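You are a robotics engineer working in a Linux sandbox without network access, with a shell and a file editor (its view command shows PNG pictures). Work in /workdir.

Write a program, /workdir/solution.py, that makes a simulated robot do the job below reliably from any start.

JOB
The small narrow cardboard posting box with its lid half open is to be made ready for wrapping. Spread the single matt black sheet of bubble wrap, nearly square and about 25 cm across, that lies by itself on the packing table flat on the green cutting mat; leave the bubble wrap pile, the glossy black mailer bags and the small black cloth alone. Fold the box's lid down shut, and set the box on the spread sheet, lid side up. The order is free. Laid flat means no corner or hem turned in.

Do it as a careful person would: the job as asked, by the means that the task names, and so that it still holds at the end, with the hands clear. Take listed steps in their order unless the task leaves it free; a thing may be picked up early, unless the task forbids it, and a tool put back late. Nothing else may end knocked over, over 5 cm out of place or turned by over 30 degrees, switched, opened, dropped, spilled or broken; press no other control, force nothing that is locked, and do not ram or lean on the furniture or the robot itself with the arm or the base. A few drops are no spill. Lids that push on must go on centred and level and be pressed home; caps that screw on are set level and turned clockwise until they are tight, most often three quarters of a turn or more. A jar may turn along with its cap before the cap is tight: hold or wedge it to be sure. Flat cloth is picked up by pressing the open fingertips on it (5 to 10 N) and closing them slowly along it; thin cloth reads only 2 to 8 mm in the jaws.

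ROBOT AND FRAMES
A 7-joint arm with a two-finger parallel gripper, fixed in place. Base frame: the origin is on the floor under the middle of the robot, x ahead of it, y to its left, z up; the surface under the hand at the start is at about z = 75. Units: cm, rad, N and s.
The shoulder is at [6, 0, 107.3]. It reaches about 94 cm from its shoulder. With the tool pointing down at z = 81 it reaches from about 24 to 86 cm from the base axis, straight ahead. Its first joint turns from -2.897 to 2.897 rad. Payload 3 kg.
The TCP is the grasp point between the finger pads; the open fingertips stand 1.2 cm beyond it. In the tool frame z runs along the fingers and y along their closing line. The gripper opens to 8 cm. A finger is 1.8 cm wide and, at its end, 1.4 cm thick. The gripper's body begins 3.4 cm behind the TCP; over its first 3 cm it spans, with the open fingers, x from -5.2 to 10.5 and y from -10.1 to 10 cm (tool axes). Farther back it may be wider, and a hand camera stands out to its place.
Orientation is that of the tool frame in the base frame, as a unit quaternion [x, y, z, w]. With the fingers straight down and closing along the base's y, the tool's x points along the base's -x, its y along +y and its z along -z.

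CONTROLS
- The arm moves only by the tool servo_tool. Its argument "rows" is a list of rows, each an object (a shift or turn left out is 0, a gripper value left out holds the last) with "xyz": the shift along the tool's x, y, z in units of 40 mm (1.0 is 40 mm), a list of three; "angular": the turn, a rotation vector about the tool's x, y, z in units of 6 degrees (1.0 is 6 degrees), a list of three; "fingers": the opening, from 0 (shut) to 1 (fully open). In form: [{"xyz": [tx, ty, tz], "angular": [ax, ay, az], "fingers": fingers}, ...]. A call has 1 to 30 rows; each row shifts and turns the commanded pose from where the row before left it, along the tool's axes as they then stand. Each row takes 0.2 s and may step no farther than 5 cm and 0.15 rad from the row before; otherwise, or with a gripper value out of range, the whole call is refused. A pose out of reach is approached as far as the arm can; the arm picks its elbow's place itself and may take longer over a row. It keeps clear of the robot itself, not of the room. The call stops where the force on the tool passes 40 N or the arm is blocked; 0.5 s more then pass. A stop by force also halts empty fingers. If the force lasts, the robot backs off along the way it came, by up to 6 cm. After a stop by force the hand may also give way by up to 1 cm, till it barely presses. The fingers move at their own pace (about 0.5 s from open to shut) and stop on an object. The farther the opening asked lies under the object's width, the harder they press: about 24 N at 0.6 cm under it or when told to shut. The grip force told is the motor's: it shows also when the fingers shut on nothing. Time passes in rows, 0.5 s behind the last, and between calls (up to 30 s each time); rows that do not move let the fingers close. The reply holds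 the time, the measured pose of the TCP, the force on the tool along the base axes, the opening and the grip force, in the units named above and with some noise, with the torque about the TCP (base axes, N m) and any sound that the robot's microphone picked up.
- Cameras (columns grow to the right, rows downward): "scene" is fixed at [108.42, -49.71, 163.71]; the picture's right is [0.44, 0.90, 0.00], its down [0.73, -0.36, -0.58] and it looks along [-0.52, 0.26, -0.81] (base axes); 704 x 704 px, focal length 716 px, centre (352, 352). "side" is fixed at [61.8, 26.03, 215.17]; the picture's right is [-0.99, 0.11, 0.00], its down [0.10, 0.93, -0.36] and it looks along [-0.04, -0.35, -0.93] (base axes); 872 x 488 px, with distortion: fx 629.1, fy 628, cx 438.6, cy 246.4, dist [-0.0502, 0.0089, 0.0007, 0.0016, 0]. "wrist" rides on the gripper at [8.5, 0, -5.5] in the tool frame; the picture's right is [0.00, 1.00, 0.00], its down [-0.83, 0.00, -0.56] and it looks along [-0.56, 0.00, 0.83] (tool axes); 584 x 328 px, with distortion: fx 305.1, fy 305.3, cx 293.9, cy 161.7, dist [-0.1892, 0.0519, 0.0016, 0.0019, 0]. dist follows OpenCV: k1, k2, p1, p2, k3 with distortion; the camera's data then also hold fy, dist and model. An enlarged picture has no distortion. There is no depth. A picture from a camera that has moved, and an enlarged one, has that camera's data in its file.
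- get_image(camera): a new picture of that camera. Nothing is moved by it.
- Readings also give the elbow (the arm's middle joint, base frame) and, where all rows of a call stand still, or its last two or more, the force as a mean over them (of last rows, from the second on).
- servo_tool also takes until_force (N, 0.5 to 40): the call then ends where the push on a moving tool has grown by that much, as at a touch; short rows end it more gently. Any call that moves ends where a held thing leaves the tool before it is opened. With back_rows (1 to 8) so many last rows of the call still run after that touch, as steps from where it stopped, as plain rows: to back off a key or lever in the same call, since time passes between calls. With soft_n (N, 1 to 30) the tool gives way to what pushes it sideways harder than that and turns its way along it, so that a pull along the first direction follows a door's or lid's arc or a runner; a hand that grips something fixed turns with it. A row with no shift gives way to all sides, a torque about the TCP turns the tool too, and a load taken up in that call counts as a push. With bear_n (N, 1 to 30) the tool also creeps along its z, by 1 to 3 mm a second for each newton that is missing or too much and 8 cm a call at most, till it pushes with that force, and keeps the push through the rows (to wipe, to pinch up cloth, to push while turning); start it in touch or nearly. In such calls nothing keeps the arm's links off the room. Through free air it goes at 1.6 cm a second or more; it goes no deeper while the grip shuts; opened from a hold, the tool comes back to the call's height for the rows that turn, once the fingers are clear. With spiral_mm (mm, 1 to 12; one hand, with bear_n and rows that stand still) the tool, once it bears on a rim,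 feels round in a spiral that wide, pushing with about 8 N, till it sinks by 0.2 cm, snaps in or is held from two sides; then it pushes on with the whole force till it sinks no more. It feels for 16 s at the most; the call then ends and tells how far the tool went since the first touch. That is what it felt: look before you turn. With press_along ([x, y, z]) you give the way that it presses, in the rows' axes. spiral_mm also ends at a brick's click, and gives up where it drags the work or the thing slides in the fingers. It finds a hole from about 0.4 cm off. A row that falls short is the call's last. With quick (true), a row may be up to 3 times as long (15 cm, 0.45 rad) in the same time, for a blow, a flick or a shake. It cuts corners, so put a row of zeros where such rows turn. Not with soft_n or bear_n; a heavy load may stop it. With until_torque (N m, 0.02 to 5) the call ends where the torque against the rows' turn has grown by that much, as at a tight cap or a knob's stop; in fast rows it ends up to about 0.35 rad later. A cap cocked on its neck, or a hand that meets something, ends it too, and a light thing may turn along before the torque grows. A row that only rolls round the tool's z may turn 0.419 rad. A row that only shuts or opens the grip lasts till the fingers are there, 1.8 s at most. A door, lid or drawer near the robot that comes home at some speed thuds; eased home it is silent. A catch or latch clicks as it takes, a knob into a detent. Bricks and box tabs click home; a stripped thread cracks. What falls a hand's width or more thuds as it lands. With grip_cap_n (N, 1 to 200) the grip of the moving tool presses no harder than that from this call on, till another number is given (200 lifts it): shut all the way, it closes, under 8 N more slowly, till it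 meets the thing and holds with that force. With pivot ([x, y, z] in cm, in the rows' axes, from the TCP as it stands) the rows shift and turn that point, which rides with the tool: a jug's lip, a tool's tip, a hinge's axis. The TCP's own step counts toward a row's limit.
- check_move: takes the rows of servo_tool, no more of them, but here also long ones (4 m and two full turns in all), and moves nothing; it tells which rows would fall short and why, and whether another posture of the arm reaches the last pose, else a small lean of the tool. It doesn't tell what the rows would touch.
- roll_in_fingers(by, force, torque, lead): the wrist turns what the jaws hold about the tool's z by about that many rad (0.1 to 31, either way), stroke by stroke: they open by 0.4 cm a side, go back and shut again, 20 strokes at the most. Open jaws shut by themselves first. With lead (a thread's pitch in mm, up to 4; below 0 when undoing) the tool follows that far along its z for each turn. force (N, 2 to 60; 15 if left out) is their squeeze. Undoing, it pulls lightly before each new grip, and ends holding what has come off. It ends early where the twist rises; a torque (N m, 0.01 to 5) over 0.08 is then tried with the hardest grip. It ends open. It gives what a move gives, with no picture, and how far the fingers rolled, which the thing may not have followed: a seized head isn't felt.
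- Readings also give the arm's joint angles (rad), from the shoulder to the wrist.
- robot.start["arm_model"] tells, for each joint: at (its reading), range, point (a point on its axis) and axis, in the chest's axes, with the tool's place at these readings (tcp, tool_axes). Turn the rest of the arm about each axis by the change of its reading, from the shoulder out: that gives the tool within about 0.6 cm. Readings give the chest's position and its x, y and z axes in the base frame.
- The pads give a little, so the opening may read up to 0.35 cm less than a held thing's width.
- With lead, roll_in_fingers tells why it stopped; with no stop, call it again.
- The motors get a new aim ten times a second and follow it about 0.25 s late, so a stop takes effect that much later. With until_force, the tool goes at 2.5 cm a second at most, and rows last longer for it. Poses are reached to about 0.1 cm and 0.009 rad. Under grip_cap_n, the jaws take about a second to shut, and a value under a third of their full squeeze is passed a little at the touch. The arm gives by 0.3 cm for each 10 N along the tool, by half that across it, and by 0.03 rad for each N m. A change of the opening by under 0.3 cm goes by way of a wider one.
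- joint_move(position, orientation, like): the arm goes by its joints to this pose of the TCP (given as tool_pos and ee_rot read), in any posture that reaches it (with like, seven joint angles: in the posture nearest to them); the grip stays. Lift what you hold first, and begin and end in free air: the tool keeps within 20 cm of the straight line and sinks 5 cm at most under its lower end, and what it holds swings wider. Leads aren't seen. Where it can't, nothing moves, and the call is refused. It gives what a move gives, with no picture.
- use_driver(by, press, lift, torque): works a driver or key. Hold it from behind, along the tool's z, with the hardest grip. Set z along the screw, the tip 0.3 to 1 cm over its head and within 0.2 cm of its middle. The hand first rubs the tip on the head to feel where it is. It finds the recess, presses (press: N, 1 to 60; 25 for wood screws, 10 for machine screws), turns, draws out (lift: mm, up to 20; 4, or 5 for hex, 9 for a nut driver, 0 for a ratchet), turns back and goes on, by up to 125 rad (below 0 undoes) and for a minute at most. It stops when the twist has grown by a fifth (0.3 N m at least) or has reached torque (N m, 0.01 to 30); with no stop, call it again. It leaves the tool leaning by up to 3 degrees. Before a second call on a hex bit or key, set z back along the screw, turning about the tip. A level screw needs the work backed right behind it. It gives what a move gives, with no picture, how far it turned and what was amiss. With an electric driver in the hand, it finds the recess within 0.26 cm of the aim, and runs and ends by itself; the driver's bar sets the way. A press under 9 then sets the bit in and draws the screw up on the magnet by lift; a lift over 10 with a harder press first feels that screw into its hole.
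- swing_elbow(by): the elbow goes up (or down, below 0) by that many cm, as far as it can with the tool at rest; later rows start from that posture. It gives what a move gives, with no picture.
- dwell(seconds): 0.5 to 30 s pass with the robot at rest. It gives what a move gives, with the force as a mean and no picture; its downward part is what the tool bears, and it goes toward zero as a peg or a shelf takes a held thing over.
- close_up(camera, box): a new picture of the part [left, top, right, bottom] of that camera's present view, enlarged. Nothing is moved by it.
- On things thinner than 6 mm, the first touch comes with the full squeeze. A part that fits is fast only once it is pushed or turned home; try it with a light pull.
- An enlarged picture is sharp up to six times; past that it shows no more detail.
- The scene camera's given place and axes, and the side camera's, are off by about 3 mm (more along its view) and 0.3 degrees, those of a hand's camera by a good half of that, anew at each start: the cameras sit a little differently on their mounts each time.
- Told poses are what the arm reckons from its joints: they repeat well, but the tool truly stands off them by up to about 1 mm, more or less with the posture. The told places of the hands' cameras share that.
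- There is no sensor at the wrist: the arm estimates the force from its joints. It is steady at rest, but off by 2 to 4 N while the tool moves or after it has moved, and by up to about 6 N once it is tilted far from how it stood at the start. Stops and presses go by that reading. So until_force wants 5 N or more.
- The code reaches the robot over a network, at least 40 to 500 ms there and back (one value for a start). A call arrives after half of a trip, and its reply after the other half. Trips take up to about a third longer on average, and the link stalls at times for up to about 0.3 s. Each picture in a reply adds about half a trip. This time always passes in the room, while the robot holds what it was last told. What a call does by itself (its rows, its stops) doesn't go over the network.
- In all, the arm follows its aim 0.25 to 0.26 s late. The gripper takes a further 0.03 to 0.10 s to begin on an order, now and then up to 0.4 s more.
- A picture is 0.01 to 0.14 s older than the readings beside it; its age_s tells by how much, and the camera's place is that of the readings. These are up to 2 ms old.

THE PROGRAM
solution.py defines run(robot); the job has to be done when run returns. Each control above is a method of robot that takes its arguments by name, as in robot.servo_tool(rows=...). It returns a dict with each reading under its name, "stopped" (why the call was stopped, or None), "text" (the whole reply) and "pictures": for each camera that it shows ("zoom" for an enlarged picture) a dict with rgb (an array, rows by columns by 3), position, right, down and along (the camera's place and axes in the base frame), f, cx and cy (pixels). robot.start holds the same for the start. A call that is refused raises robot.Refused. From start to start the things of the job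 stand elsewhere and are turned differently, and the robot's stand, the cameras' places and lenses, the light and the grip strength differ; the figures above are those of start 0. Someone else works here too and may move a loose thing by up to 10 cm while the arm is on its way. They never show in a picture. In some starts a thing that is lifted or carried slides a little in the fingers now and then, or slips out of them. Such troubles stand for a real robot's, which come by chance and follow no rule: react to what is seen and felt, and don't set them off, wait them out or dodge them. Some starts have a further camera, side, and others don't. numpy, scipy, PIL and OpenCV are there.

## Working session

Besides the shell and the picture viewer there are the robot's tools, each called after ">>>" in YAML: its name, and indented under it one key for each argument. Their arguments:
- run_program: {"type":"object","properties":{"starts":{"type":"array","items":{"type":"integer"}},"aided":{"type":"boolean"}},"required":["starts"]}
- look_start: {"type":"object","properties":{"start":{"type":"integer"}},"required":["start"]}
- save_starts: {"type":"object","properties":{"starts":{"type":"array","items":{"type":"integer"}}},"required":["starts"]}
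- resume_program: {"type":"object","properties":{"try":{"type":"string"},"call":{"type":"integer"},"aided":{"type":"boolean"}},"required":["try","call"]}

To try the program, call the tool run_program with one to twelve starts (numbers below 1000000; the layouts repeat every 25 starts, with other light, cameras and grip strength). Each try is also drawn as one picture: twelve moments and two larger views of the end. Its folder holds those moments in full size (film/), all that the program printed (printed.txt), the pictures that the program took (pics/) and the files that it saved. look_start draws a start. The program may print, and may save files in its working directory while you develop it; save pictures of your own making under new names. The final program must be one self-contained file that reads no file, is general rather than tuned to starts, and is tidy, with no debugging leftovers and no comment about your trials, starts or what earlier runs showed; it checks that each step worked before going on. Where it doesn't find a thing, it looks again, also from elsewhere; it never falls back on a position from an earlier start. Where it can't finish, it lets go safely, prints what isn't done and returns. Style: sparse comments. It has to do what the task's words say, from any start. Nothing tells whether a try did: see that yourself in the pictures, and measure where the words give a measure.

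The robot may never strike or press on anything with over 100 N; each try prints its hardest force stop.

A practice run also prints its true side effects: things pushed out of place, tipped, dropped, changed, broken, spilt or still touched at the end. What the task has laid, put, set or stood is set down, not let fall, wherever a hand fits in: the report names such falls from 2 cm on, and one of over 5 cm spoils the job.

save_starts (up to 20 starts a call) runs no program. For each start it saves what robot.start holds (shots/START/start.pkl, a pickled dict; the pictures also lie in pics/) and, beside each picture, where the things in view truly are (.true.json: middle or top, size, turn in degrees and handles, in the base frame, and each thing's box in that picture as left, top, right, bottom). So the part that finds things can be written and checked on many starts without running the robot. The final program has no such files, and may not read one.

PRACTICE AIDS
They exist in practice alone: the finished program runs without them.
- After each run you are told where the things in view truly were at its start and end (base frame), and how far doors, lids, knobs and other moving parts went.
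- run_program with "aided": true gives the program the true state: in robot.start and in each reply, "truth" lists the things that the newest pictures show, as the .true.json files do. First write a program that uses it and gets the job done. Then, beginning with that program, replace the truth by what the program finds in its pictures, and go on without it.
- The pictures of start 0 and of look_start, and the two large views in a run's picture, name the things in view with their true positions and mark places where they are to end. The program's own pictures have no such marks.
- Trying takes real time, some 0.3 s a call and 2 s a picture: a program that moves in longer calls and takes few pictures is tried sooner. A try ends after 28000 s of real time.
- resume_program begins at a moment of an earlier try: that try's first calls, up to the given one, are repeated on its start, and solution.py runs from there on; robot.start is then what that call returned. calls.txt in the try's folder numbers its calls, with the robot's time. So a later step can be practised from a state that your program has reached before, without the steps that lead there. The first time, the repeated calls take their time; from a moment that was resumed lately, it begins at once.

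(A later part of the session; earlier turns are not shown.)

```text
start 71: the program ran to its end; ended at 171 s after 88 calls; force stops 0; side effects: none; picture: runs/027_start71/film.png
truly, at the start (base frame, cm): bubble wrap sheet middle [41.0, 6.0, 75.2], its own corners [[53.7, 17.0, 75.2], [28.7, 17.5, 75.2], [28.3, -5.0, 75.2], [53.3, -5.5, 75.2]], 100% lying open; cutting mat top [77.0, -27.0, 75.2], turned -180.0 degrees; posting box lid middle [67.8, -6.0, 80.7], turned to 45.6 degrees (shut 90.0, open 0.0); posting box middle [66.9, -5.9, 75.1], turned 175.0 degrees; clear plastic bag middle [48.5, -26.3, 75.8], its own corners [[50.9, -15.3, 75.9], [42.0, -17.3, 76.2], [46.2, -37.7, 75.3], [55.2, -35.9, 75.9]], 100% lying open; clear plastic bag middle [48.7, -26.5, 75.5], its own corners [[49.2, -15.4, 75.4], [40.8, -18.8, 76.4], [48.2, -38.2, 75.3], [56.8, -35.0, 75.9]], 100% lying open; clear plastic bag middle [48.2, -30.0, 76.1], its own corners [[47.5, -18.9, 76.1], [39.5, -23.2, 76.5], [49.1, -41.7, 76.1], [57.2, -37.5, 76.2]], 100% lying open; clear plastic bag middle [51.3, -26.1, 75.3], its own corners [[54.8, -15.5, 75.5], [45.7, -16.4, 75.1], [47.8, -37.3, 75.1], [57.0, -36.4, 75.5]], 100% lying open; black mailer pile middle [35.5, -26.0, 75.8], turned 173.0 degrees; black mailer bag middle [29.7, -26.0, 77.0], its own corners [[39.4, -11.8, 77.0], [25.2, -9.4, 77.1], [19.8, -40.9, 77.0], [34.1, -43.4, 77.1]], 100% lying open; black mailer bag middle [29.7, -25.6, 76.7], its own corners [[38.8, -11.0, 76.7], [24.4, -9.3, 76.7], [20.6, -41.0, 76.7], [35.0, -42.8, 76.8]], 100% lying open; lid ear middle [66.1, -13.8, 79.4], turned to 90.0 degrees (shut 0.0, open 90.0); tuck flap middle [64.9, -5.8, 81.7], turned to 90.0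 degrees (shut 0.0, open 105.0); corner tab middle [64.8, -14.0, 76.9], turned to 90.0 degrees (shut 0.0, open 90.0); brown rectangular glasses middle [55.8, -41.8, 76.8], turned -180.0 degrees; box far end wall middle [66.2, -14.3, 76.6], turned to 90.0 degrees (shut 0.0, open 90.0)
truly, at the end (base frame, cm): bubble wrap sheet middle [75.5, -27.3, 75.4], its own corners [[87.9, -15.8, 75.4], [62.9, -16.2, 75.4], [63.2, -38.7, 75.4], [88.2, -38.3, 75.4]], 100% lying open; cutting mat top [77.0, -27.0, 75.2], turned 180.0 degrees; posting box lid middle [75.2, -27.7, 79.3], turned to 90.0 degrees (shut 90.0, open 0.0); posting box middle [75.2, -27.7, 75.7], turned 180.0 degrees; tuck flap middle [72.8, -27.7, 78.0], turned to 104.9 degrees (shut 0.0, open 105.0); box front wall middle [72.2, -27.7, 77.4], turned to 90.0 degrees (shut 0.0, open 90.0); box back wall middle [78.1, -27.7, 77.6], turned to 90.0 degrees (shut 0.0, open 90.0); box far end wall middle [75.1, -36.1, 77.2], turned to 90.0 degrees (shut 0.0, open 90.0); cutting mat middle [73.5, -30.9, 75.1], turned 180.0 degrees; grey rectangular glasses middle [73.1, -41.8, 76.8], turned -180.0 degrees; right stock box flap middle [64.1, -51.7, 84.1], turned to -3.0 degrees (shut 90.0, open 0.0); right temple arm middle [73.7, -42.3, 76.3], turned to 87.7 degrees (shut 88.0, open 0.0); left temple arm middle [72.7, -42.3, 75.7], turned to 85.0 degrees (shut 85.0, open 0.0); narrow black sunglasses middle [73.1, -46.0, 76.8], turned -180.0 degrees; brown rectangular glasses middle [55.8, -41.8, 76.8], turned -180.0 degrees; third stock box flap middle [80.4, -52.1, 83.6], turned to 2.0 degrees (shut 90.0, open 0.0)
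truly, parts that move: posting box lid turns from 90 (shut) to 0 (open) degrees: 45.6 at the start, 45.6 to 90 on the way, 90 at the end; lid ear turns from 0 (shut) to 90 (open) degrees: 90 at the start, 90 to 90 on the way, 90 at the end; tuck flap turns from 0 (shut) to 105 (open) degrees: 90 at the start, 90 to 105 on the way, 104.9 at the end; corner tab turns from 0 (shut) to 90 (open) degrees: 90 at the start, 90 to 90 on the way, 90 at the end; box far end wall turns from 0 (shut) to 90 (open) degrees: 90 at the start, 90 to 90 on the way, 90 at the end; lid ear turns from 0 (shut) to 90 (open) degrees: 90 at the start, 90 to 90 on the way, 90 at the end; lid ear turns from 0 (shut) to 90 (open) degrees: 90 at the start, 90 to 90 on the way, 90 at the end; box front wall turns from 0 (shut) to 90 (open) degrees: 90 at the start, 90 to 90 on the way, 90 at the end

start 72: the program ran to its end; ended at 172 s after 97 calls; force stops 0; side effects: none; picture: runs/027_start72/film.png
truly, at the start (base frame, cm): bubble wrap sheet middle [41.0, 11.0, 75.2], its own corners [[53.7, 22.0, 75.2], [28.7, 22.5, 75.2], [28.3, 0.0, 75.2], [53.3, -0.5, 75.2]], 100% lying open; cutting mat top [77.0, -22.0, 75.2], turned -180.0 degrees; posting box lid middle [61.5, -1.9, 80.7], turned to 45.6 degrees (shut 90.0, open 0.0); posting box middle [62.0, -2.7, 75.1], turned -54.0 degrees; lid ear middle [55.7, -7.4, 79.4], turned to 90.0 degrees (shut 0.0, open 90.0); tuck flap middle [63.2, -4.3, 81.7], turned to 90.0 degrees (shut 0.0, open 105.0); corner tab middle [56.2, -8.6, 76.9], turned to 90.0 degrees (shut 0.0, open 90.0); corner tab middle [54.6, -6.3, 76.9], turned to 90.0 degrees (shut 0.0, open 90.0); box near end wall middle [55.2, -7.6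, 76.6], turned to 90.0 degrees (shut 0.0, open 90.0); clear plastic bag middle [48.5, -21.3, 75.8], its own corners [[50.9, -10.3, 75.9], [42.0, -12.3, 76.2], [46.2, -32.7, 75.3], [55.2, -30.9, 75.9]], 100% lying open; clear plastic bag middle [48.7, -21.5, 75.5], its own corners [[49.2, -10.4, 75.4], [40.8, -13.8, 76.4], [48.2, -33.2, 75.3], [56.8, -30.0, 75.9]], 100% lying open; clear plastic bag middle [51.3, -21.1, 75.3], its own corners [[54.8, -10.5, 75.5], [45.7, -11.4, 75.1], [47.8, -32.3, 75.1], [57.0, -31.4, 75.5]], 100% lying open; clear plastic bag middle [48.2, -25.0, 76.1], its own corners [[47.5, -13.9, 76.1], [39.5, -18.2, 76.5], [49.1, -36.7, 76.1], [57.2, -32.5, 76.2]], 100% lying open; box front wall middle [63.7, -5.1, 76.8], turned to 90.0 degrees (shut 0.0, open 90.0); box back wall middle [60.3, -0.3, 76.9], turned to 90.0 degrees (shut 0.0, open 90.0); black mailer pile middle [35.5, -21.0, 75.8], turned 173.0 degrees
truly, at the end (base frame, cm): bubble wrap sheet middle [75.6, -21.8, 75.4], its own corners [[88.1, -10.5, 75.4], [63.1, -10.7, 75.4], [63.2, -33.2, 75.4], [88.2, -33.0, 75.4]], 100% lying open; cutting mat top [77.0, -22.0, 75.2], turned 180.0 degrees; posting box lid middle [75.7, -22.1, 79.3], turned to 90.0 degrees (shut 90.0, open 0.0); tuck flap middle [73.2, -22.1, 78.0], turned to 104.7 degrees (shut 0.0, open 105.0); box front wall middle [72.7, -22.1, 77.4], turned to 90.0 degrees (shut 0.0, open 90.0); box back wall middle [78.6, -22.0, 77.6], turned to 90.0 degrees (shut 0.0, open 90.0); box near end wall middle [75.5, -13.7, 77.2], turned to 90.0 degrees (shut 0.0, open 90.0); cutting mat middle [73.5, -25.9, 75.1], turned 180.0 degrees; grey rectangular glasses middle [73.1, -36.8, 76.8], turned -180.0 degrees; right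 stock box flap middle [64.1, -46.7, 84.1], turned to -3.0 degrees (shut 90.0, open 0.0); right temple arm middle [73.7, -37.3, 76.3], turned to 87.7 degrees (shut 88.0, open 0.0); left temple arm middle [72.7, -37.3, 75.7], turned to 85.0 degrees (shut 85.0, open 0.0); narrow black sunglasses middle [73.1, -41.0, 76.8], turned -180.0 degrees; brown rectangular glasses middle [55.8, -36.8, 76.8], turned -180.0 degrees; third stock box flap middle [80.4, -47.1, 83.6], turned to 2.0 degrees (shut 90.0, open 0.0); clear plastic bag middle [51.3, -21.1, 75.3], its own corners [[54.8, -10.5, 75.5], [45.7, -11.4, 75.1], [47.8, -32.3, 75.1], [57.0, -31.4, 75.5]], 100% lying open
truly, parts that move: posting box lid turns from 90 (shut) to 0 (open) degrees: 45.6 at the start, 45.6 to 90 on the way, 90 at the end; lid ear turns from 0 (shut) to 90 (open) degrees: 90 at the start, 90 to 90 on the way, 90 at the end; tuck flap turns from 0 (shut) to 105 (open) degrees: 90 at the start, 90 to 105 on the way, 104.7 at the end; corner tab turns from 0 (shut) to 90 (open) degrees: 90 at the start, 90 to 90 on the way, 90 at the end; corner tab turns from 0 (shut) to 90 (open) degrees: 90 at the start, 90 to 90 on the way, 90 at the end; box near end wall turns from 0 (shut) to 90 (open) degrees: 90 at the start, 90 to 90 on the way, 90 at the end; box front wall turns from 0 (shut) to 90 (open) degrees: 90 at the start, 90 to 90 on the way, 90 at the end; box back wall turns from 0 (shut) to 90 (open) degrees: 90 at the start, 80.7 to 90 on the way, 90 at the end

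start 73: the program ran to its end; ended at 3524 s after 2588 calls; force stops 0; side effects: none; picture: runs/027_start73/film.png
truly, at the start (base frame, cm): bubble wrap sheet middle [41.0, 16.0, 75.2], its own corners [[53.7, 27.0, 75.2], [28.7, 27.5, 75.2], [28.3, 5.0, 75.2], [53.3, 4.5, 75.2]], 100% lying open; cutting mat top [77.0, -17.0, 75.2], turned -180.0 degrees; posting box lid middle [68.3, 8.0, 80.7], turned to 45.6 degrees (shut 90.0, open 0.0); posting box middle [68.0, 7.1, 75.1], turned -111.0 degrees; black mailer bag middle [29.7, -16.0, 77.0], its own corners [[39.4, -1.8, 77.0], [25.2, 0.6, 77.1], [19.8, -30.9, 77.0], [34.1, -33.4, 77.1]], 100% lying open; black mailer bag middle [29.7, -15.6, 76.7], its own corners [[38.8, -1.0, 76.7], [24.4, 0.7, 76.7], [20.6, -31.0, 76.7], [35.0, -32.8, 76.8]], 100% lying open; black mailer pile middle [35.5, -16.0, 75.8], turned 173.0 degrees; bubble wrap pile middle [26.2, -45.7, 75.1], turned 180.0 degrees; clear plastic bag middle [48.2, -20.0, 76.1], its own corners [[47.5, -8.9, 76.1], [39.5, -13.2, 76.5], [49.1, -31.7, 76.1], [57.2, -27.5, 76.2]], 100% lying open; clear plastic bag middle [48.5, -16.3, 75.8], its own corners [[50.9, -5.3, 75.9], [42.0, -7.3, 76.2], [46.2, -27.7, 75.3], [55.2, -25.9, 75.9]], 100% lying open; clear plastic bag middle [48.7, -16.5, 75.5], its own corners [[49.2, -5.4, 75.4], [40.8, -8.8, 76.4], [48.2, -28.2, 75.3], [56.8, -25.0, 75.9]], 100% lying open; clear plastic bag middle [51.3, -16.1, 75.3], its own corners [[54.8, -5.5, 75.5], [45.7, -6.4, 75.1], [47.8, -27.3, 75.1], [57.0, -26.4, 75.5]], 100% lying open; brown rectangular glasses middle [55.8, -31.8, 76.8], turned -180.0 degrees; left temple arm middle [55.4, -32.3, 75.7], turned to 85.0 degrees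 (shut 85.0, open 0.0); pink square glasses middle [55.8, -36.5, 76.8], turned -180.0 degrees; right temple arm middle [56.4, -32.3, 76.3], turned to 87.7 degrees (shut 88.0, open 0.0)
truly, at the end (base frame, cm): bubble wrap sheet middle [76.0, -16.6, 75.6], its own corners [[88.4, -5.3, 75.4], [63.4, -5.5, 75.4], [63.8, -28.0, 75.4], [88.2, -27.8, 75.4]], 100% lying open; cutting mat top [77.0, -17.0, 75.2], turned 180.0 degrees; posting box lid middle [68.3, 8.0, 80.7], turned to 45.6 degrees (shut 90.0, open 0.0); posting box middle [68.0, 7.1, 75.1], turned -111.0 degrees; cutting mat middle [73.5, -20.9, 75.1], turned 180.0 degrees; grey rectangular glasses middle [73.1, -31.8, 76.8], turned -180.0 degrees; tuck flap middle [67.3, 5.2, 81.7], turned to 90.0 degrees (shut 0.0, open 105.0); right stock box flap middle [64.1, -41.7, 84.1], turned to -3.0 degrees (shut 90.0, open 0.0); right temple arm middle [73.7, -32.3, 76.3], turned to 87.7 degrees (shut 88.0, open 0.0); left temple arm middle [72.7, -32.3, 75.7], turned to 85.0 degrees (shut 85.0, open 0.0); lid ear middle [75.4, 4.2, 79.4], turned to 90.0 degrees (shut 0.0, open 90.0); narrow black sunglasses middle [73.1, -36.0, 76.8], turned -180.0 degrees; brown rectangular glasses middle [55.8, -31.8, 76.8], turned -180.0 degrees; third stock box flap middle [80.4, -42.1, 83.6], turned to 2.0 degrees (shut 90.0, open 0.0); corner tab middle [75.2, 2.9, 76.9], turned to 90.0 degrees (shut 0.0, open 90.0); clear plastic bag middle [51.3, -16.1, 75.3], its own corners [[54.8, -5.5, 75.5], [45.7, -6.4, 75.1], [47.8, -27.3, 75.1], [57.0, -26.4, 75.5]], 100% lying open
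truly, parts that move: posting box lid turns from 90 (shut) to 0 (open) degrees: 45.6 at the start, 45.6 to 45.6 on the way, 45.6 at the end; left temple arm turns from 85 (shut) to 0 (open) degrees: 85 at the start, 85 to 85 on the way, 85 at the end; right temple arm turns from 88 (shut) to 0 (open) degrees: 87.7 at the start, 87.7 to 87.7 on the way, 87.7 at the end; lid ear turns from 0 (shut) to 90 (open) degrees: 90 at the start, 90 to 90 on the way, 90 at the end; corner tab turns from 0 (shut) to 90 (open) degrees: 90 at the start, 90 to 90 on the way, 90 at the end; box near end wall turns from 0 (shut) to 90 (open) degrees: 90 at the start, 90 to 90 on the way, 90 at the end; corner tab turns from 0 (shut) to 90 (open) degrees: 90 at the start, 90 to 90 on the way, 90 at the end; tuck flap turns from 0 (shut) to 105 (open) degrees: 90 at the start, 90 to 90 on the way, 90 at the end
Not done: the lid is not shut
Not done: the box is not on the sheet

start 74: the program ran to its end; ended at 180 s after 96 calls; force stops 0; side effects: none; picture: runs/027_start74/film.png
truly, at the start (base frame, cm): bubble wrap sheet middle [41.0, 11.0, 75.2], its own corners [[53.7, 22.0, 75.2], [28.7, 22.5, 75.2], [28.3, 0.0, 75.2], [53.3, -0.5, 75.2]], 100% lying open; cutting mat top [77.0, -22.0, 75.2], turned 180.0 degrees; posting box lid middle [77.3, -4.2, 80.7], turned to 45.6 degrees (shut 90.0, open 0.0); posting box middle [77.4, -5.1, 75.1], turned -83.0 degrees; lid ear middle [69.5, -6.2, 79.4], turned to 90.0 degrees (shut 0.0, open 90.0); corner tab middle [69.1, -4.7, 76.9], turned to 90.0 degrees (shut 0.0, open 90.0); box near end wall middle [69.0, -6.1, 76.6], turned to 90.0 degrees (shut 0.0, open 90.0); corner tab middle [69.4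, -7.5, 76.9], turned to 90.0 degrees (shut 0.0, open 90.0); clear plastic bag middle [48.5, -21.3, 75.8], its own corners [[50.9, -10.4, 75.9], [42.0, -12.3, 76.2], [46.2, -32.8, 75.3], [55.2, -30.9, 75.9]], 100% lying open; clear plastic bag middle [51.3, -21.1, 75.3], its own corners [[54.8, -10.5, 75.5], [45.7, -11.4, 75.1], [47.8, -32.3, 75.1], [57.0, -31.4, 75.5]], 100% lying open; clear plastic bag middle [48.7, -21.6, 75.5], its own corners [[49.2, -10.4, 75.4], [40.8, -13.8, 76.4], [48.2, -33.2, 75.3], [56.7, -30.0, 75.9]], 100% lying open; tuck flap middle [77.6, -7.1, 81.7], turned to 90.0 degrees (shut 0.0, open 105.0); box back wall middle [77.0, -2.2, 76.9], turned to 90.0 degrees (shut 0.0, open 90.0); clear plastic bag middle [48.2, -25.1, 76.1], its own corners [[47.5, -14.0, 76.1], [39.5, -18.2, 76.5], [49.1, -36.7, 76.1], [57.2, -32.5, 76.2]], 100% lying open; black mailer pile middle [35.5, -21.0, 75.8], turned 173.0 degrees; black mailer bag middle [29.7, -20.6, 76.7], its own corners [[38.8, -6.0, 76.7], [24.4, -4.3, 76.7], [20.6, -36.0, 76.7], [34.9, -37.8, 76.8]], 100% lying open
truly, at the end (base frame, cm): bubble wrap sheet middle [75.9, -21.9, 75.4], its own corners [[88.2, -10.4, 75.4], [63.2, -10.9, 75.4], [63.6, -33.4, 75.4], [88.6, -32.9, 75.4]], 100% lying open; cutting mat top [77.0, -22.0, 75.2], turned 180.0 degrees; posting box lid middle [76.2, -22.0, 79.3], turned to 90.0 degrees (shut 90.0, open 0.0); posting box middle [76.0, -22.0, 75.7], turned 180.0 degrees; tuck flap middle [73.7, -22.0, 78.0], turned to 104.9 degrees (shut 0.0, open 105.0); box front wall middle [73.1, -22.0, 77.4], turned to 90.0 degrees (shut 0.0, open 90.0); box back wall middle [79.0, -22.0, 77.5], turned to 90.0 degrees (shut 0.0, open 90.0); corner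 tab middle [74.6, -13.9, 77.5], turned to 90.0 degrees (shut 0.0, open 90.0); box near end wall middle [76.0, -13.6, 77.2], turned to 90.0 degrees (shut 0.0, open 90.0); corner tab middle [77.4, -13.9, 77.5], turned to 90.0 degrees (shut 0.0, open 90.0); cutting mat middle [73.5, -25.9, 75.1], turned 180.0 degrees; grey rectangular glasses middle [73.1, -36.8, 76.8], turned -180.0 degrees; right stock box flap middle [64.0, -46.7, 84.1], turned to -3.0 degrees (shut 90.0, open 0.0); right temple arm middle [73.7, -37.3, 76.3], turned to 87.7 degrees (shut 88.0, open 0.0); left temple arm middle [72.7, -37.3, 75.7], turned to 85.0 degrees (shut 85.0, open 0.0); narrow black sunglasses middle [73.1, -41.0, 76.8], turned -180.0 degrees
truly, parts that move: posting box lid turns from 90 (shut) to 0 (open) degrees: 45.6 at the start, 45.6 to 90 on the way, 90 at the end; lid ear turns from 0 (shut) to 90 (open) degrees: 90 at the start, 90 to 90 on the way, 90 at the end; corner tab turns from 0 (shut) to 90 (open) degrees: 90 at the start, 90 to 90 on the way, 90 at the end; box near end wall turns from 0 (shut) to 90 (open) degrees: 90 at the start, 90 to 90 on the way, 90 at the end; corner tab turns from 0 (shut) to 90 (open) degrees: 90 at the start, 90 to 90 on the way, 90 at the end; tuck flap turns from 0 (shut) to 105 (open) degrees: 90 at the start, 90 to 105 on the way, 104.9 at the end; box back wall turns from 0 (shut) to 90 (open) degrees: 90 at the start, 73.6 to 90 on the way, 90 at the end; lid ear turns from 0 (shut) to 90 (open) degrees: 90 at the start, 90 to 90 on the way, 90 at the end

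start 75: the program ran to its end; ended at 182 s after 96 calls; force stops 0; side effects: none; picture: runs/027_start75/film.png
truly, at the start (base frame, cm): bubble wrap sheet middle [41.0, 11.0, 75.2], its own corners [[53.7, 22.0, 75.2], [28.7, 22.5, 75.2], [28.3, 0.0, 75.2], [53.3, -0.5, 75.2]], 100% lying open; cutting mat top [77.0, -22.0, 75.2], turned 180.0 degrees; posting box lid middle [69.5, 5.2, 80.7], turned to 45.6 degrees (shut 90.0, open 0.0); posting box middle [69.5, 4.2, 75.1], turned -88.0 degrees; lid ear middle [61.6, 3.8, 79.4], turned to 90.0 degrees (shut 0.0, open 90.0); corner tab middle [61.4, 2.6, 76.9], turned to 90.0 degrees (shut 0.0, open 90.0); box near end wall middle [61.1, 3.9, 76.6], turned to 90.0 degrees (shut 0.0, open 90.0); corner tab middle [61.3, 5.3, 76.9], turned to 90.0 degrees (shut 0.0, open 90.0); tuck flap middle [69.6, 2.2, 81.7], turned to 90.0 degrees (shut 0.0, open 105.0); clear plastic bag middle [48.5, -21.3, 75.8], its own corners [[50.9, -10.4, 75.9], [42.0, -12.3, 76.2], [46.2, -32.8, 75.3], [55.2, -30.9, 75.9]], 100% lying open; clear plastic bag middle [48.7, -21.6, 75.5], its own corners [[49.2, -10.4, 75.4], [40.8, -13.8, 76.4], [48.2, -33.2, 75.3], [56.7, -30.0, 75.9]], 100% lying open; black mailer bag middle [29.7, -20.6, 76.7], its own corners [[38.8, -6.0, 76.7], [24.4, -4.3, 76.7], [20.6, -36.0, 76.7], [34.9, -37.8, 76.8]], 100% lying open; clear plastic bag middle [51.3, -21.1, 75.3], its own corners [[54.8, -10.5, 75.5], [45.7, -11.4, 75.1], [47.8, -32.3, 75.1], [57.0, -31.4, 75.5]], 100% lying open; black mailer pile middle [35.5, -21.0, 75.8], turned 173.0 degrees; black mailer bag middle [29.7, -21.0, 77.0], its own corners [[39.4, -6.9, 77.0], [25.2, -4.4, 77.1], [19.8, -35.9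, 77.0], [34.0, -38.4, 77.1]], 100% lying open; clear plastic bag middle [48.2, -25.1, 76.1], its own corners [[47.5, -14.0, 76.1], [39.5, -18.2, 76.5], [49.1, -36.7, 76.1], [57.2, -32.5, 76.2]], 100% lying open
truly, at the end (base frame, cm): bubble wrap sheet middle [76.0, -22.0, 75.4], its own corners [[88.3, -10.5, 75.4], [63.3, -10.9, 75.4], [63.6, -33.4, 75.4], [88.6, -33.0, 75.4]], 100% lying open; cutting mat top [77.0, -22.0, 75.2], turned 180.0 degrees; posting box lid middle [76.1, -22.2, 79.3], turned to 90.0 degrees (shut 90.0, open 0.0); tuck flap middle [73.6, -22.2, 78.0], turned to 104.9 degrees (shut 0.0, open 105.0); box front wall middle [73.1, -22.2, 77.4], turned to 90.0 degrees (shut 0.0, open 90.0); box back wall middle [79.0, -22.2, 77.5], turned to 90.0 degrees (shut 0.0, open 90.0); corner tab middle [74.5, -14.1, 77.5], turned to 90.0 degrees (shut 0.0, open 90.0); box near end wall middle [75.9, -13.8, 77.2], turned to 90.0 degrees (shut 0.0, open 90.0); corner tab middle [77.3, -14.0, 77.5], turned to 90.0 degrees (shut 0.0, open 90.0); cutting mat middle [73.5, -25.9, 75.1], turned 180.0 degrees; grey rectangular glasses middle [73.1, -36.8, 76.8], turned -180.0 degrees; right stock box flap middle [64.0, -46.7, 84.1], turned to -3.0 degrees (shut 90.0, open 0.0); right temple arm middle [73.7, -37.3, 76.3], turned to 87.7 degrees (shut 88.0, open 0.0); left temple arm middle [72.7, -37.3, 75.7], turned to 85.0 degrees (shut 85.0, open 0.0); narrow black sunglasses middle [73.1, -41.0, 76.8], turned -180.0 degrees; third stock box flap middle [80.3, -47.1, 83.6], turned to 2.0 degrees (shut 90.0, open 0.0)
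truly, parts that move: posting box lid turns from 90 (shut) to 0 (open) degrees: 45.6 at the start, 45.6 to 90 on the way, 90 at the end; lid ear turns from 0 (shut) to 90 (open) degrees: 90 at the start, 90 to 90 on the way, 90 at the end; corner tab turns from 0 (shut) to 90 (open) degrees: 90 at the start, 90 to 90 on the way, 90 at the end; box near end wall turns from 0 (shut) to 90 (open) degrees: 90 at the start, 90 to 90 on the way, 90 at the end; corner tab turns from 0 (shut) to 90 (open) degrees: 90 at the start, 90 to 90 on the way, 90 at the end; tuck flap turns from 0 (shut) to 105 (open) degrees: 90 at the start, 90 to 105 on the way, 104.9 at the end; lid ear turns from 0 (shut) to 90 (open) degrees: 90 at the start, 90 to 90 on the way, 90 at the end; box front wall turns from 0 (shut) to 90 (open) degrees: 90 at the start, 90 to 90 on the way, 90 at the end

start 77: the program ran to its end; ended at 204 s after 108 calls; force stops 0; side effects: none; picture: runs/027_start77/film.png
truly, at the start (base frame, cm): bubble wrap sheet middle [41.0, 16.0, 75.2], its own corners [[53.7, 27.0, 75.2], [28.7, 27.5, 75.2], [28.3, 5.0, 75.2], [53.3, 4.5, 75.2]], 100% lying open; cutting mat top [77.0, -17.0, 75.2], turned 180.0 degrees; posting box lid middle [70.1, 3.0, 80.7], turned to 45.6 degrees (shut 90.0, open 0.0); posting box middle [70.3, 2.1, 75.1], turned -76.0 degrees; lid ear middle [62.7, 0.1, 79.4], turned to 90.0 degrees (shut 0.0, open 90.0); corner tab middle [62.1, 1.5, 76.9], turned to 90.0 degrees (shut 0.0, open 90.0); box near end wall middle [62.2, 0.1, 76.6], turned to 90.0 degrees (shut 0.0, open 90.0); corner tab middle [62.7, -1.2, 76.9], turned to 90.0 degrees (shut 0.0, open 90.0); tuck flap middle [70.8, 0.1, 81.7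], turned to 90.0 degrees (shut 0.0, open 105.0); box back wall middle [69.6, 5.0, 76.9], turned to 90.0 degrees (shut 0.0, open 90.0); box front wall middle [71.1, -0.8, 76.8], turned to 90.0 degrees (shut 0.0, open 90.0); lid ear middle [78.1, 3.9, 79.4], turned to 90.0 degrees (shut 0.0, open 90.0); corner tab middle [78.0, 5.4, 76.9], turned to 90.0 degrees (shut 0.0, open 90.0); box far end wall middle [78.5, 4.1, 76.6], turned to 90.0 degrees (shut 0.0, open 90.0); corner tab middle [78.6, 2.7, 76.9], turned to 90.0 degrees (shut 0.0, open 90.0); clear plastic bag middle [48.5, -16.3, 75.8], its own corners [[50.9, -5.4, 75.9], [42.0, -7.3, 76.2], [46.2, -27.8, 75.3], [55.2, -25.9, 75.9]], 100% lying open
truly, at the end (base frame, cm): bubble wrap sheet middle [76.1, -17.1, 75.4], its own corners [[88.2, -5.4, 75.4], [63.2, -6.3, 75.4], [64.0, -28.7, 75.4], [88.9, -27.9, 75.4]], 100% lying open; cutting mat top [77.0, -17.0, 75.2], turned 180.0 degrees; posting box lid middle [76.1, -17.4, 79.3], turned to 90.0 degrees (shut 90.0, open 0.0); posting box middle [76.0, -17.5, 75.7], turned -178.0 degrees; tuck flap middle [73.6, -17.5, 78.0], turned to 105.0 degrees (shut 0.0, open 105.0); box front wall middle [73.0, -17.5, 77.4], turned to 90.0 degrees (shut 0.0, open 90.0); box back wall middle [78.9, -17.4, 77.6], turned to 90.0 degrees (shut 0.0, open 90.0); lid ear middle [76.0, -9.5, 77.7], turned to 90.0 degrees (shut 0.0, open 90.0); box near end wall middle [75.7, -9.1, 77.2], turned to 90.0 degrees (shut 0.0, open 90.0); box far end wall middle [76.2, -25.8, 77.2], turned to 90.0 degrees (shut 0.0, open 90.0); cutting mat middle [73.5, -20.9, 75.1], turned 180.0 degrees; grey rectangular glasses middle [73.1, -31.8, 76.8], turned -180.0 degrees; right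 stock box flap middle [64.0, -41.7, 84.1], turned to -3.0 degrees (shut 90.0, open 0.0); right temple arm middle [73.7, -32.3, 76.3], turned to 87.7 degrees (shut 88.0, open 0.0); left temple arm middle [72.7, -32.3, 75.7], turned to 85.0 degrees (shut 85.0, open 0.0); narrow black sunglasses middle [73.1, -36.0, 76.8], turned -180.0 degrees
truly, parts that move: posting box lid turns from 90 (shut) to 0 (open) degrees: 45.6 at the start, 45.6 to 90 on the way, 90 at the end; lid ear turns from 0 (shut) to 90 (open) degrees: 90 at the start, 90 to 90 on the way, 90 at the end; corner tab turns from 0 (shut) to 90 (open) degrees: 90 at the start, 90 to 90 on the way, 90 at the end; box near end wall turns from 0 (shut) to 90 (open) degrees: 90 at the start, 90 to 90 on the way, 90 at the end; corner tab turns from 0 (shut) to 90 (open) degrees: 90 at the start, 90 to 90 on the way, 90 at the end; tuck flap turns from 0 (shut) to 105 (open) degrees: 90 at the start, 90 to 105 on the way, 105 at the end; box back wall turns from 0 (shut) to 90 (open) degrees: 90 at the start, 80 to 90 on the way, 90 at the end; box front wall turns from 0 (shut) to 90 (open) degrees: 90 at the start, 90 to 90 on the way, 90 at the end

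start 79: the program ran to its end; ended at 203 s after 96 calls; force stops 0; side effects: none; picture: runs/027_start79/film.png
truly, at the start (base frame, cm): bubble wrap sheet middle [41.0, 16.0, 75.2], its own corners [[53.7, 27.0, 75.2], [28.7, 27.5, 75.2], [28.3, 5.0, 75.2], [53.3, 4.5, 75.2]], 100% lying open; cutting mat top [77.0, -17.0, 75.2], turned 180.0 degrees; posting box lid middle [76.6, 8.1, 80.7], turned to 45.6 degrees (shut 90.0, open 0.0); posting box middle [76.2, 7.3, 75.1], turned -119.0 degrees; lid ear middle [69.2, 11.0, 79.4], turned to 90.0 degrees (shut 0.0, open 90.0); box near end wall middle [68.8, 11.3, 76.6], turned to 90.0 degrees (shut 0.0, open 90.0); corner tab middle [69.7, 12.5, 76.9], turned to 90.0 degrees (shut 0.0, open 90.0); corner tab middle [68.4, 10.0, 76.9], turned to 90.0 degrees (shut 0.0, open 90.0)
truly, at the end (base frame, cm): bubble wrap sheet middle [76.1, -16.8, 75.4], its own corners [[88.5, -5.5, 75.4], [63.5, -5.6, 75.4], [63.6, -28.1, 75.4], [88.6, -28.0, 75.4]], 100% lying open; cutting mat top [77.0, -17.0, 75.2], turned 180.0 degrees; posting box lid middle [76.1, -17.4, 79.3], turned to 90.0 degrees (shut 90.0, open 0.0); posting box middle [76.0, -17.4, 75.7], turned -179.0 degrees; tuck flap middle [73.6, -17.4, 78.0], turned to 104.9 degrees (shut 0.0, open 105.0); box front wall middle [73.0, -17.4, 77.4], turned to 90.0 degrees (shut 0.0, open 90.0); box back wall middle [78.9, -17.3, 77.5], turned to 90.0 degrees (shut 0.0, open 90.0); box near end wall middle [75.8, -9.0, 77.2], turned to 90.0 degrees (shut 0.0, open 90.0); box far end wall middle [76.1, -25.8, 77.2], turned to 90.0 degrees (shut 0.0, open 90.0); cutting mat middle [73.5, -20.9, 75.1], turned 180.0 degrees; grey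 rectangular glasses middle [73.1, -31.8, 76.8], turned -180.0 degrees; right stock box flap middle [64.0, -41.7, 84.1], turned to -3.0 degrees (shut 90.0, open 0.0); right temple arm middle [73.7, -32.3, 76.3], turned to 87.7 degrees (shut 88.0, open 0.0); left temple arm middle [72.7, -32.3, 75.7], turned to 85.0 degrees (shut 85.0, open 0.0); narrow black sunglasses middle [73.1, -36.0, 76.8], turned -180.0 degrees; brown rectangular glasses middle [55.8, -31.8, 76.8], turned -180.0 degrees
truly, parts that move: posting box lid turns from 90 (shut) to 0 (open) degrees: 45.6 at the start, 45.6 to 90 on the way, 90 at the end; lid ear turns from 0 (shut) to 90 (open) degrees: 90 at the start, 90 to 90 on the way, 90 at the end; box near end wall turns from 0 (shut) to 90 (open) degrees: 90 at the start, 90 to 90 on the way, 90 at the end; corner tab turns from 0 (shut) to 90 (open) degrees: 90 at the start, 90 to 90 on the way, 90 at the end; corner tab turns from 0 (shut) to 90 (open) degrees: 90 at the start, 90 to 90 on the way, 90 at the end; tuck flap turns from 0 (shut) to 105 (open) degrees: 90 at the start, 90 to 105 on the way, 104.9 at the end; lid ear turns from 0 (shut) to 90 (open) degrees: 90 at the start, 90 to 90 on the way, 90 at the end; box front wall turns from 0 (shut) to 90 (open) degrees: 90 at the start, 90 to 90 on the way, 90 at the end

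start 84: the program ran to its end; ended at 158 s after 96 calls; force stops 0; side effects: none; picture: runs/027_start84/film.png
truly, at the start (base frame, cm): bubble wrap sheet middle [41.0, 11.0, 75.2], its own corners [[53.7, 22.0, 75.2], [28.7, 22.5, 75.2], [28.3, 0.0, 75.2], [53.3, -0.5, 75.2]], 100% lying open; cutting mat top [77.0, -22.0, 75.2], turned -180.0 degrees; posting box lid middle [63.8, -0.9, 80.7], turned to 45.6 degrees (shut 90.0, open 0.0); posting box middle [63.4, -1.8, 75.1], turned -114.0 degrees; black mailer bag middle [29.7, -21.0, 77.0], its own corners [[39.4, -6.8, 77.0], [25.2, -4.4, 77.1], [19.8, -35.9, 77.0], [34.1, -38.4, 77.1]], 100% lying open; black mailer bag middle [29.7, -20.6, 76.7], its own corners [[38.8, -6.0, 76.7], [24.4, -4.3, 76.7], [20.6, -36.0, 76.7], [35.0, -37.8, 76.8]], 100% lying open; black mailer pile middle [35.5, -21.0, 75.8], turned 173.0 degrees; bubble wrap pile middle [26.2, -50.7, 75.1], turned 180.0 degrees; clear plastic bag middle [48.2, -25.0, 76.1], its own corners [[47.5, -13.9, 76.1], [39.5, -18.2, 76.5], [49.1, -36.7, 76.1], [57.2, -32.5, 76.2]], 100% lying open; clear plastic bag middle [48.5, -21.3, 75.8], its own corners [[50.9, -10.3, 75.9], [42.0, -12.3, 76.2], [46.2, -32.7, 75.3], [55.2, -30.9, 75.9]], 100% lying open; clear plastic bag middle [48.7, -21.5, 75.5], its own corners [[49.2, -10.4, 75.4], [40.8, -13.8, 76.4], [48.2, -33.2, 75.3], [56.8, -30.0, 75.9]], 100% lying open; clear plastic bag middle [51.3, -21.1, 75.3], its own corners [[54.8, -10.5, 75.5], [45.7, -11.4, 75.1], [47.8, -32.3, 75.1], [57.0, -31.4, 75.5]], 100% lying open; brown rectangular glasses middle [55.8, -36.8, 76.8], turned -180.0 degrees; pink square glasses middle [55.8, -41.5, 76.8], turned -180.0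 degrees; left temple arm middle [55.4, -37.3, 75.7], turned to 85.0 degrees (shut 85.0, open 0.0); right temple arm middle [56.4, -37.3, 76.3], turned to 87.7 degrees (shut 88.0, open 0.0)
truly, at the end (base frame, cm): bubble wrap sheet middle [75.4, -22.0, 75.4], its own corners [[87.7, -10.5, 75.4], [62.7, -10.9, 75.4], [63.1, -33.3, 75.4], [88.0, -33.0, 75.4]], 100% lying open; cutting mat top [77.0, -22.0, 75.2], turned 180.0 degrees; posting box lid middle [75.4, -22.3, 79.3], turned to 90.0 degrees (shut 90.0, open 0.0); posting box middle [75.3, -22.3, 75.7], turned -179.0 degrees; tuck flap middle [72.9, -22.3, 78.0], turned to 104.9 degrees (shut 0.0, open 105.0); box front wall middle [72.4, -22.3, 77.4], turned to 90.0 degrees (shut 0.0, open 90.0); box back wall middle [78.3, -22.2, 77.6], turned to 90.0 degrees (shut 0.0, open 90.0); box near end wall middle [75.2, -13.9, 77.2], turned to 90.0 degrees (shut 0.0, open 90.0); cutting mat middle [73.5, -25.9, 75.1], turned 180.0 degrees; grey rectangular glasses middle [73.1, -36.8, 76.8], turned -180.0 degrees; right stock box flap middle [64.1, -46.7, 84.1], turned to -3.0 degrees (shut 90.0, open 0.0); right temple arm middle [73.7, -37.3, 76.3], turned to 87.7 degrees (shut 88.0, open 0.0); left temple arm middle [72.7, -37.3, 75.7], turned to 85.0 degrees (shut 85.0, open 0.0); narrow black sunglasses middle [73.1, -41.0, 76.8], turned -180.0 degrees; brown rectangular glasses middle [55.8, -36.8, 76.8], turned -180.0 degrees; third stock box flap middle [80.4, -47.1, 83.6], turned to 2.0 degrees (shut 90.0, open 0.0)
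truly, parts that move: posting box lid turns from 90 (shut) to 0 (open) degrees: 45.6 at the start, 45.6 to 90 on the way, 90 at the end; left temple arm turns from 85 (shut) to 0 (open) degrees: 85 at the start, 85 to 85 on the way, 85 at the end; right temple arm turns from 88 (shut) to 0 (open) degrees: 87.7 at the start, 87.6 to 87.7 on the way, 87.7 at the end; lid ear turns from 0 (shut) to 90 (open) degrees: 90 at the start, 90 to 90 on the way, 90 at the end; corner tab turns from 0 (shut) to 90 (open) degrees: 90 at the start, 90 to 90 on the way, 90 at the end; corner tab turns from 0 (shut) to 90 (open) degrees: 90 at the start, 90 to 90 on the way, 90 at the end; box near end wall turns from 0 (shut) to 90 (open) degrees: 90 at the start, 90 to 90 on the way, 90 at the end; tuck flap turns from 0 (shut) to 105 (open) degrees: 90 at the start, 90 to 105 on the way, 104.9 at the end

start 92: the program ran to its end; ended at 176 s after 96 calls; force stops 0; side effects: none; picture: runs/027_start92/film.png
truly, at the start (base frame, cm): bubble wrap sheet middle [41.0, 11.0, 75.2], its own corners [[53.7, 22.0, 75.2], [28.7, 22.5, 75.2], [28.3, 0.0, 75.2], [53.3, -0.5, 75.2]], 100% lying open; cutting mat top [77.0, -22.0, 75.2], turned 180.0 degrees; posting box lid middle [61.3, -3.3, 80.7], turned to 45.6 degrees (shut 90.0, open 0.0); posting box middle [61.4, -4.3, 75.1], turned -87.0 degrees; bubble wrap pile middle [26.2, -50.7, 75.1], turned 180.0 degrees; black mailer bag middle [29.7, -21.0, 77.0], its own corners [[39.4, -6.9, 77.0], [25.2, -4.4, 77.1], [19.8, -35.9, 77.0], [34.0, -38.4, 77.1]], 100% lying open; black mailer bag middle [29.7, -20.6, 76.7], its own corners [[38.8, -6.0, 76.7], [24.4, -4.3, 76.7], [20.6, -36.0, 76.7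], [34.9, -37.8, 76.8]], 100% lying open; black mailer pile middle [35.5, -21.0, 75.8], turned 173.0 degrees; clear plastic bag middle [48.2, -25.1, 76.1], its own corners [[47.5, -14.0, 76.1], [39.5, -18.2, 76.5], [49.1, -36.7, 76.1], [57.2, -32.5, 76.2]], 100% lying open; pink square glasses middle [55.8, -41.6, 76.8], turned -180.0 degrees; smoky oval glasses middle [55.7, -46.5, 76.7], turned -180.0 degrees; brown rectangular glasses middle [55.8, -36.8, 76.8], turned -180.0 degrees; left temple arm middle [55.4, -42.4, 75.6], turned to 85.0 degrees (shut 85.0, open 0.0); left temple arm middle [55.3, -47.3, 75.6], turned to 85.0 degrees (shut 85.0, open 0.0); lilac square glasses middle [55.6, -51.4, 76.7], turned -180.0 degrees; right stock box middle [56.4, -46.7, 78.0], turned 180.0 degrees
truly, at the end (base frame, cm): bubble wrap sheet middle [75.6, -21.7, 75.4], its own corners [[88.0, -10.4, 75.4], [63.1, -10.5, 75.4], [63.1, -33.0, 75.4], [88.1, -32.9, 75.4]], 100% lying open; cutting mat top [77.0, -22.0, 75.2], turned 180.0 degrees; posting box lid middle [75.8, -21.4, 79.3], turned to 90.0 degrees (shut 90.0, open 0.0); tuck flap middle [73.3, -21.5, 78.0], turned to 104.8 degrees (shut 0.0, open 105.0); box front wall middle [72.7, -21.5, 77.4], turned to 90.0 degrees (shut 0.0, open 90.0); box back wall middle [78.6, -21.4, 77.5], turned to 90.0 degrees (shut 0.0, open 90.0); box near end wall middle [75.5, -13.0, 77.2], turned to 90.0 degrees (shut 0.0, open 90.0); corner tab middle [76.9, -13.2, 77.5], turned to 90.0 degrees (shut 0.0, open 90.0); cutting mat middle [73.5, -25.9, 75.1], turned 180.0 degrees; grey rectangular glasses middle [73.1, -36.8, 76.8], turned -180.0 degrees; right stock box flap middle [64.0, -46.7, 84.1], turned to -3.0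 degrees (shut 90.0, open 0.0); right temple arm middle [73.7, -37.3, 76.3], turned to 87.7 degrees (shut 88.0, open 0.0); left temple arm middle [72.7, -37.3, 75.7], turned to 85.0 degrees (shut 85.0, open 0.0); narrow black sunglasses middle [73.1, -41.0, 76.8], turned -180.0 degrees; brown rectangular glasses middle [55.8, -36.8, 76.8], turned -180.0 degrees; clear plastic bag middle [51.3, -21.1, 75.3], its own corners [[54.8, -10.5, 75.5], [45.7, -11.4, 75.1], [47.8, -32.3, 75.1], [57.0, -31.4, 75.5]], 100% lying open
truly, parts that move: posting box lid turns from 90 (shut) to 0 (open) degrees: 45.6 at the start, 45.6 to 90 on the way, 90 at the end; left temple arm turns from 85 (shut) to 0 (open) degrees: 85 at the start, 85 to 85 on the way, 85 at the end; left temple arm turns from 85 (shut) to 0 (open) degrees: 85 at the start, 85 to 85 on the way, 85 at the end; lid ear turns from 0 (shut) to 90 (open) degrees: 90 at the start, 90 to 90 on the way, 90 at the end; corner tab turns from 0 (shut) to 90 (open) degrees: 90 at the start, 90 to 90 on the way, 90 at the end; box near end wall turns from 0 (shut) to 90 (open) degrees: 90 at the start, 90 to 90 on the way, 90 at the end; corner tab turns from 0 (shut) to 90 (open) degrees: 90 at the start, 90 to 90 on the way, 90 at the end; tuck flap turns from 0 (shut) to 105 (open) degrees: 90 at the start, 90 to 105 on the way, 104.8 at the end
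```

```bash
cd /workdir
ls runs/027_start70/pics | head -50 | tr '\n' ' '; echo; ls runs/027_start73/pics | head -40 | tr '\n' ' '; ls runs/027_start73/pics | wc -l; cat runs/027_start70/pics/$(ls runs/027_start70/pics | grep wrist.json | sed -n 2p); head -24 runs/027_start73/calls.txt | tr '\n' ';'; cat dev/mont.py
```

```text
000_scene.json 000_scene.png 000_side.json 000_side.png 000_wrist.json 000_wrist.png 002_wrist.json 002_wrist.png 005_wrist.json 005_wrist.png 008_wrist.json 008_wrist.png 010_wrist.json 010_wrist.png 012_wrist.json 012_wrist.png 015_wrist.json 015_wrist.png 025_wrist.json 025_wrist.png 033_wrist.json 033_wrist.png 036_wrist.json 036_wrist.png 038_wrist.json 038_wrist.png 041_wrist.json 041_wrist.png 043_wrist.json 043_wrist.png 046_wrist.json 046_wrist.png 048_wrist.json 048_wrist.png 051_wrist.json 051_wrist.png 053_wrist.json 053_wrist.png 
000_scene.json 000_scene.png 000_side.json 000_side.png 000_wrist.json 000_wrist.png 002_wrist.json 002_wrist.png 005_wrist.json 005_wrist.png 007_wrist.json 007_wrist.png 010_wrist.json 010_wrist.png 012_wrist.json 012_wrist.png 015_wrist.json 015_wrist.png 018_wrist.json 018_wrist.png 021_wrist.json 021_wrist.png 023_wrist.json 023_wrist.png 026_wrist.json 026_wrist.png 028_wrist.json 028_wrist.png 031_wrist.json 031_wrist.png 033_wrist.json 033_wrist.png 036_wrist.json 036_wrist.png 038_wrist.json 038_wrist.png 041_wrist.json 041_wrist.png 043_wrist.json 043_wrist.png 2530
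{"position": [31.97, 7.1, 120.94], "right": [-0.0009, 1.0, -0.0026], "down": [0.9797, 0.0013, 0.2004], "along": [0.2004, -0.0024, -0.9797], "f": 305.1, "cx": 293.9, "cy": 161.7, "fy": 305.3, "dist": [-0.1892, 0.0519, 0.0016, 0.0019, 0], "model": "radial", "age_s": 0.035}1 2.8 s servo_tool;2 3.0 s get_image;3 5.6 s servo_tool;4 5.8 s get_image;5 9.2 s servo_tool;6 9.4 s get_image;7 11.2 s servo_tool;8 11.4 s get_image;9 13.6 s servo_tool;10 13.8 s get_image;11 17.6 s servo_tool;12 17.8 s get_image;13 18.9 s servo_tool;14 20.8 s servo_tool;15 21.0 s get_image;16 22.8 s servo_tool;17 23.0 s get_image;18 25.2 s servo_tool;19 25.4 s get_image;20 28.6 s servo_tool;21 28.9 s get_image;22 30.6 s servo_tool;23 30.9 s get_image;24 33.8 s servo_tool;import sys
from PIL import Image, ImageDraw
# mont.py out cols width files...
out,cols,w=sys.argv[1],int(sys.argv[2]),int(sys.argv[3]); fs=sys.argv[4:]
ims=[Image.open(f).convert('RGB') for f in fs]
ims=[i.resize((w,int(i.height*w/i.width)),Image.LANCZOS) for i in ims]
rows=[ims[i:i+cols] for i in range(0,len(ims),cols)]
H=sum(max(i.height for i in r) for r in rows)
W=Image.new('RGB',(cols*w,H)); y=0;k=0
for r in rows:
    for j,i in enumerate(r):
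        W.paste(i,(j*w,y)); ImageDraw.Draw(W).text((j*w+3,y+3),'/'.join(fs[k].split('/')[-3:]),fill='yellow'); k+=1
    y+=max(i.height for i in r)
W.save(out)
```

```bash
cd /workdir && d=runs/027_start70/pics; e=runs/027_start73/pics; python dev/mont.py pics/f70.png 3 440 $d/002_wrist.png $d/041_wrist.png $d/043_wrist.png $e/007_wrist.png $e/010_wrist.png $e/012_wrist.png $e/015_wrist.png $e/018_wrist.png $e/002_wrist.png
```

```text
(no output)
```

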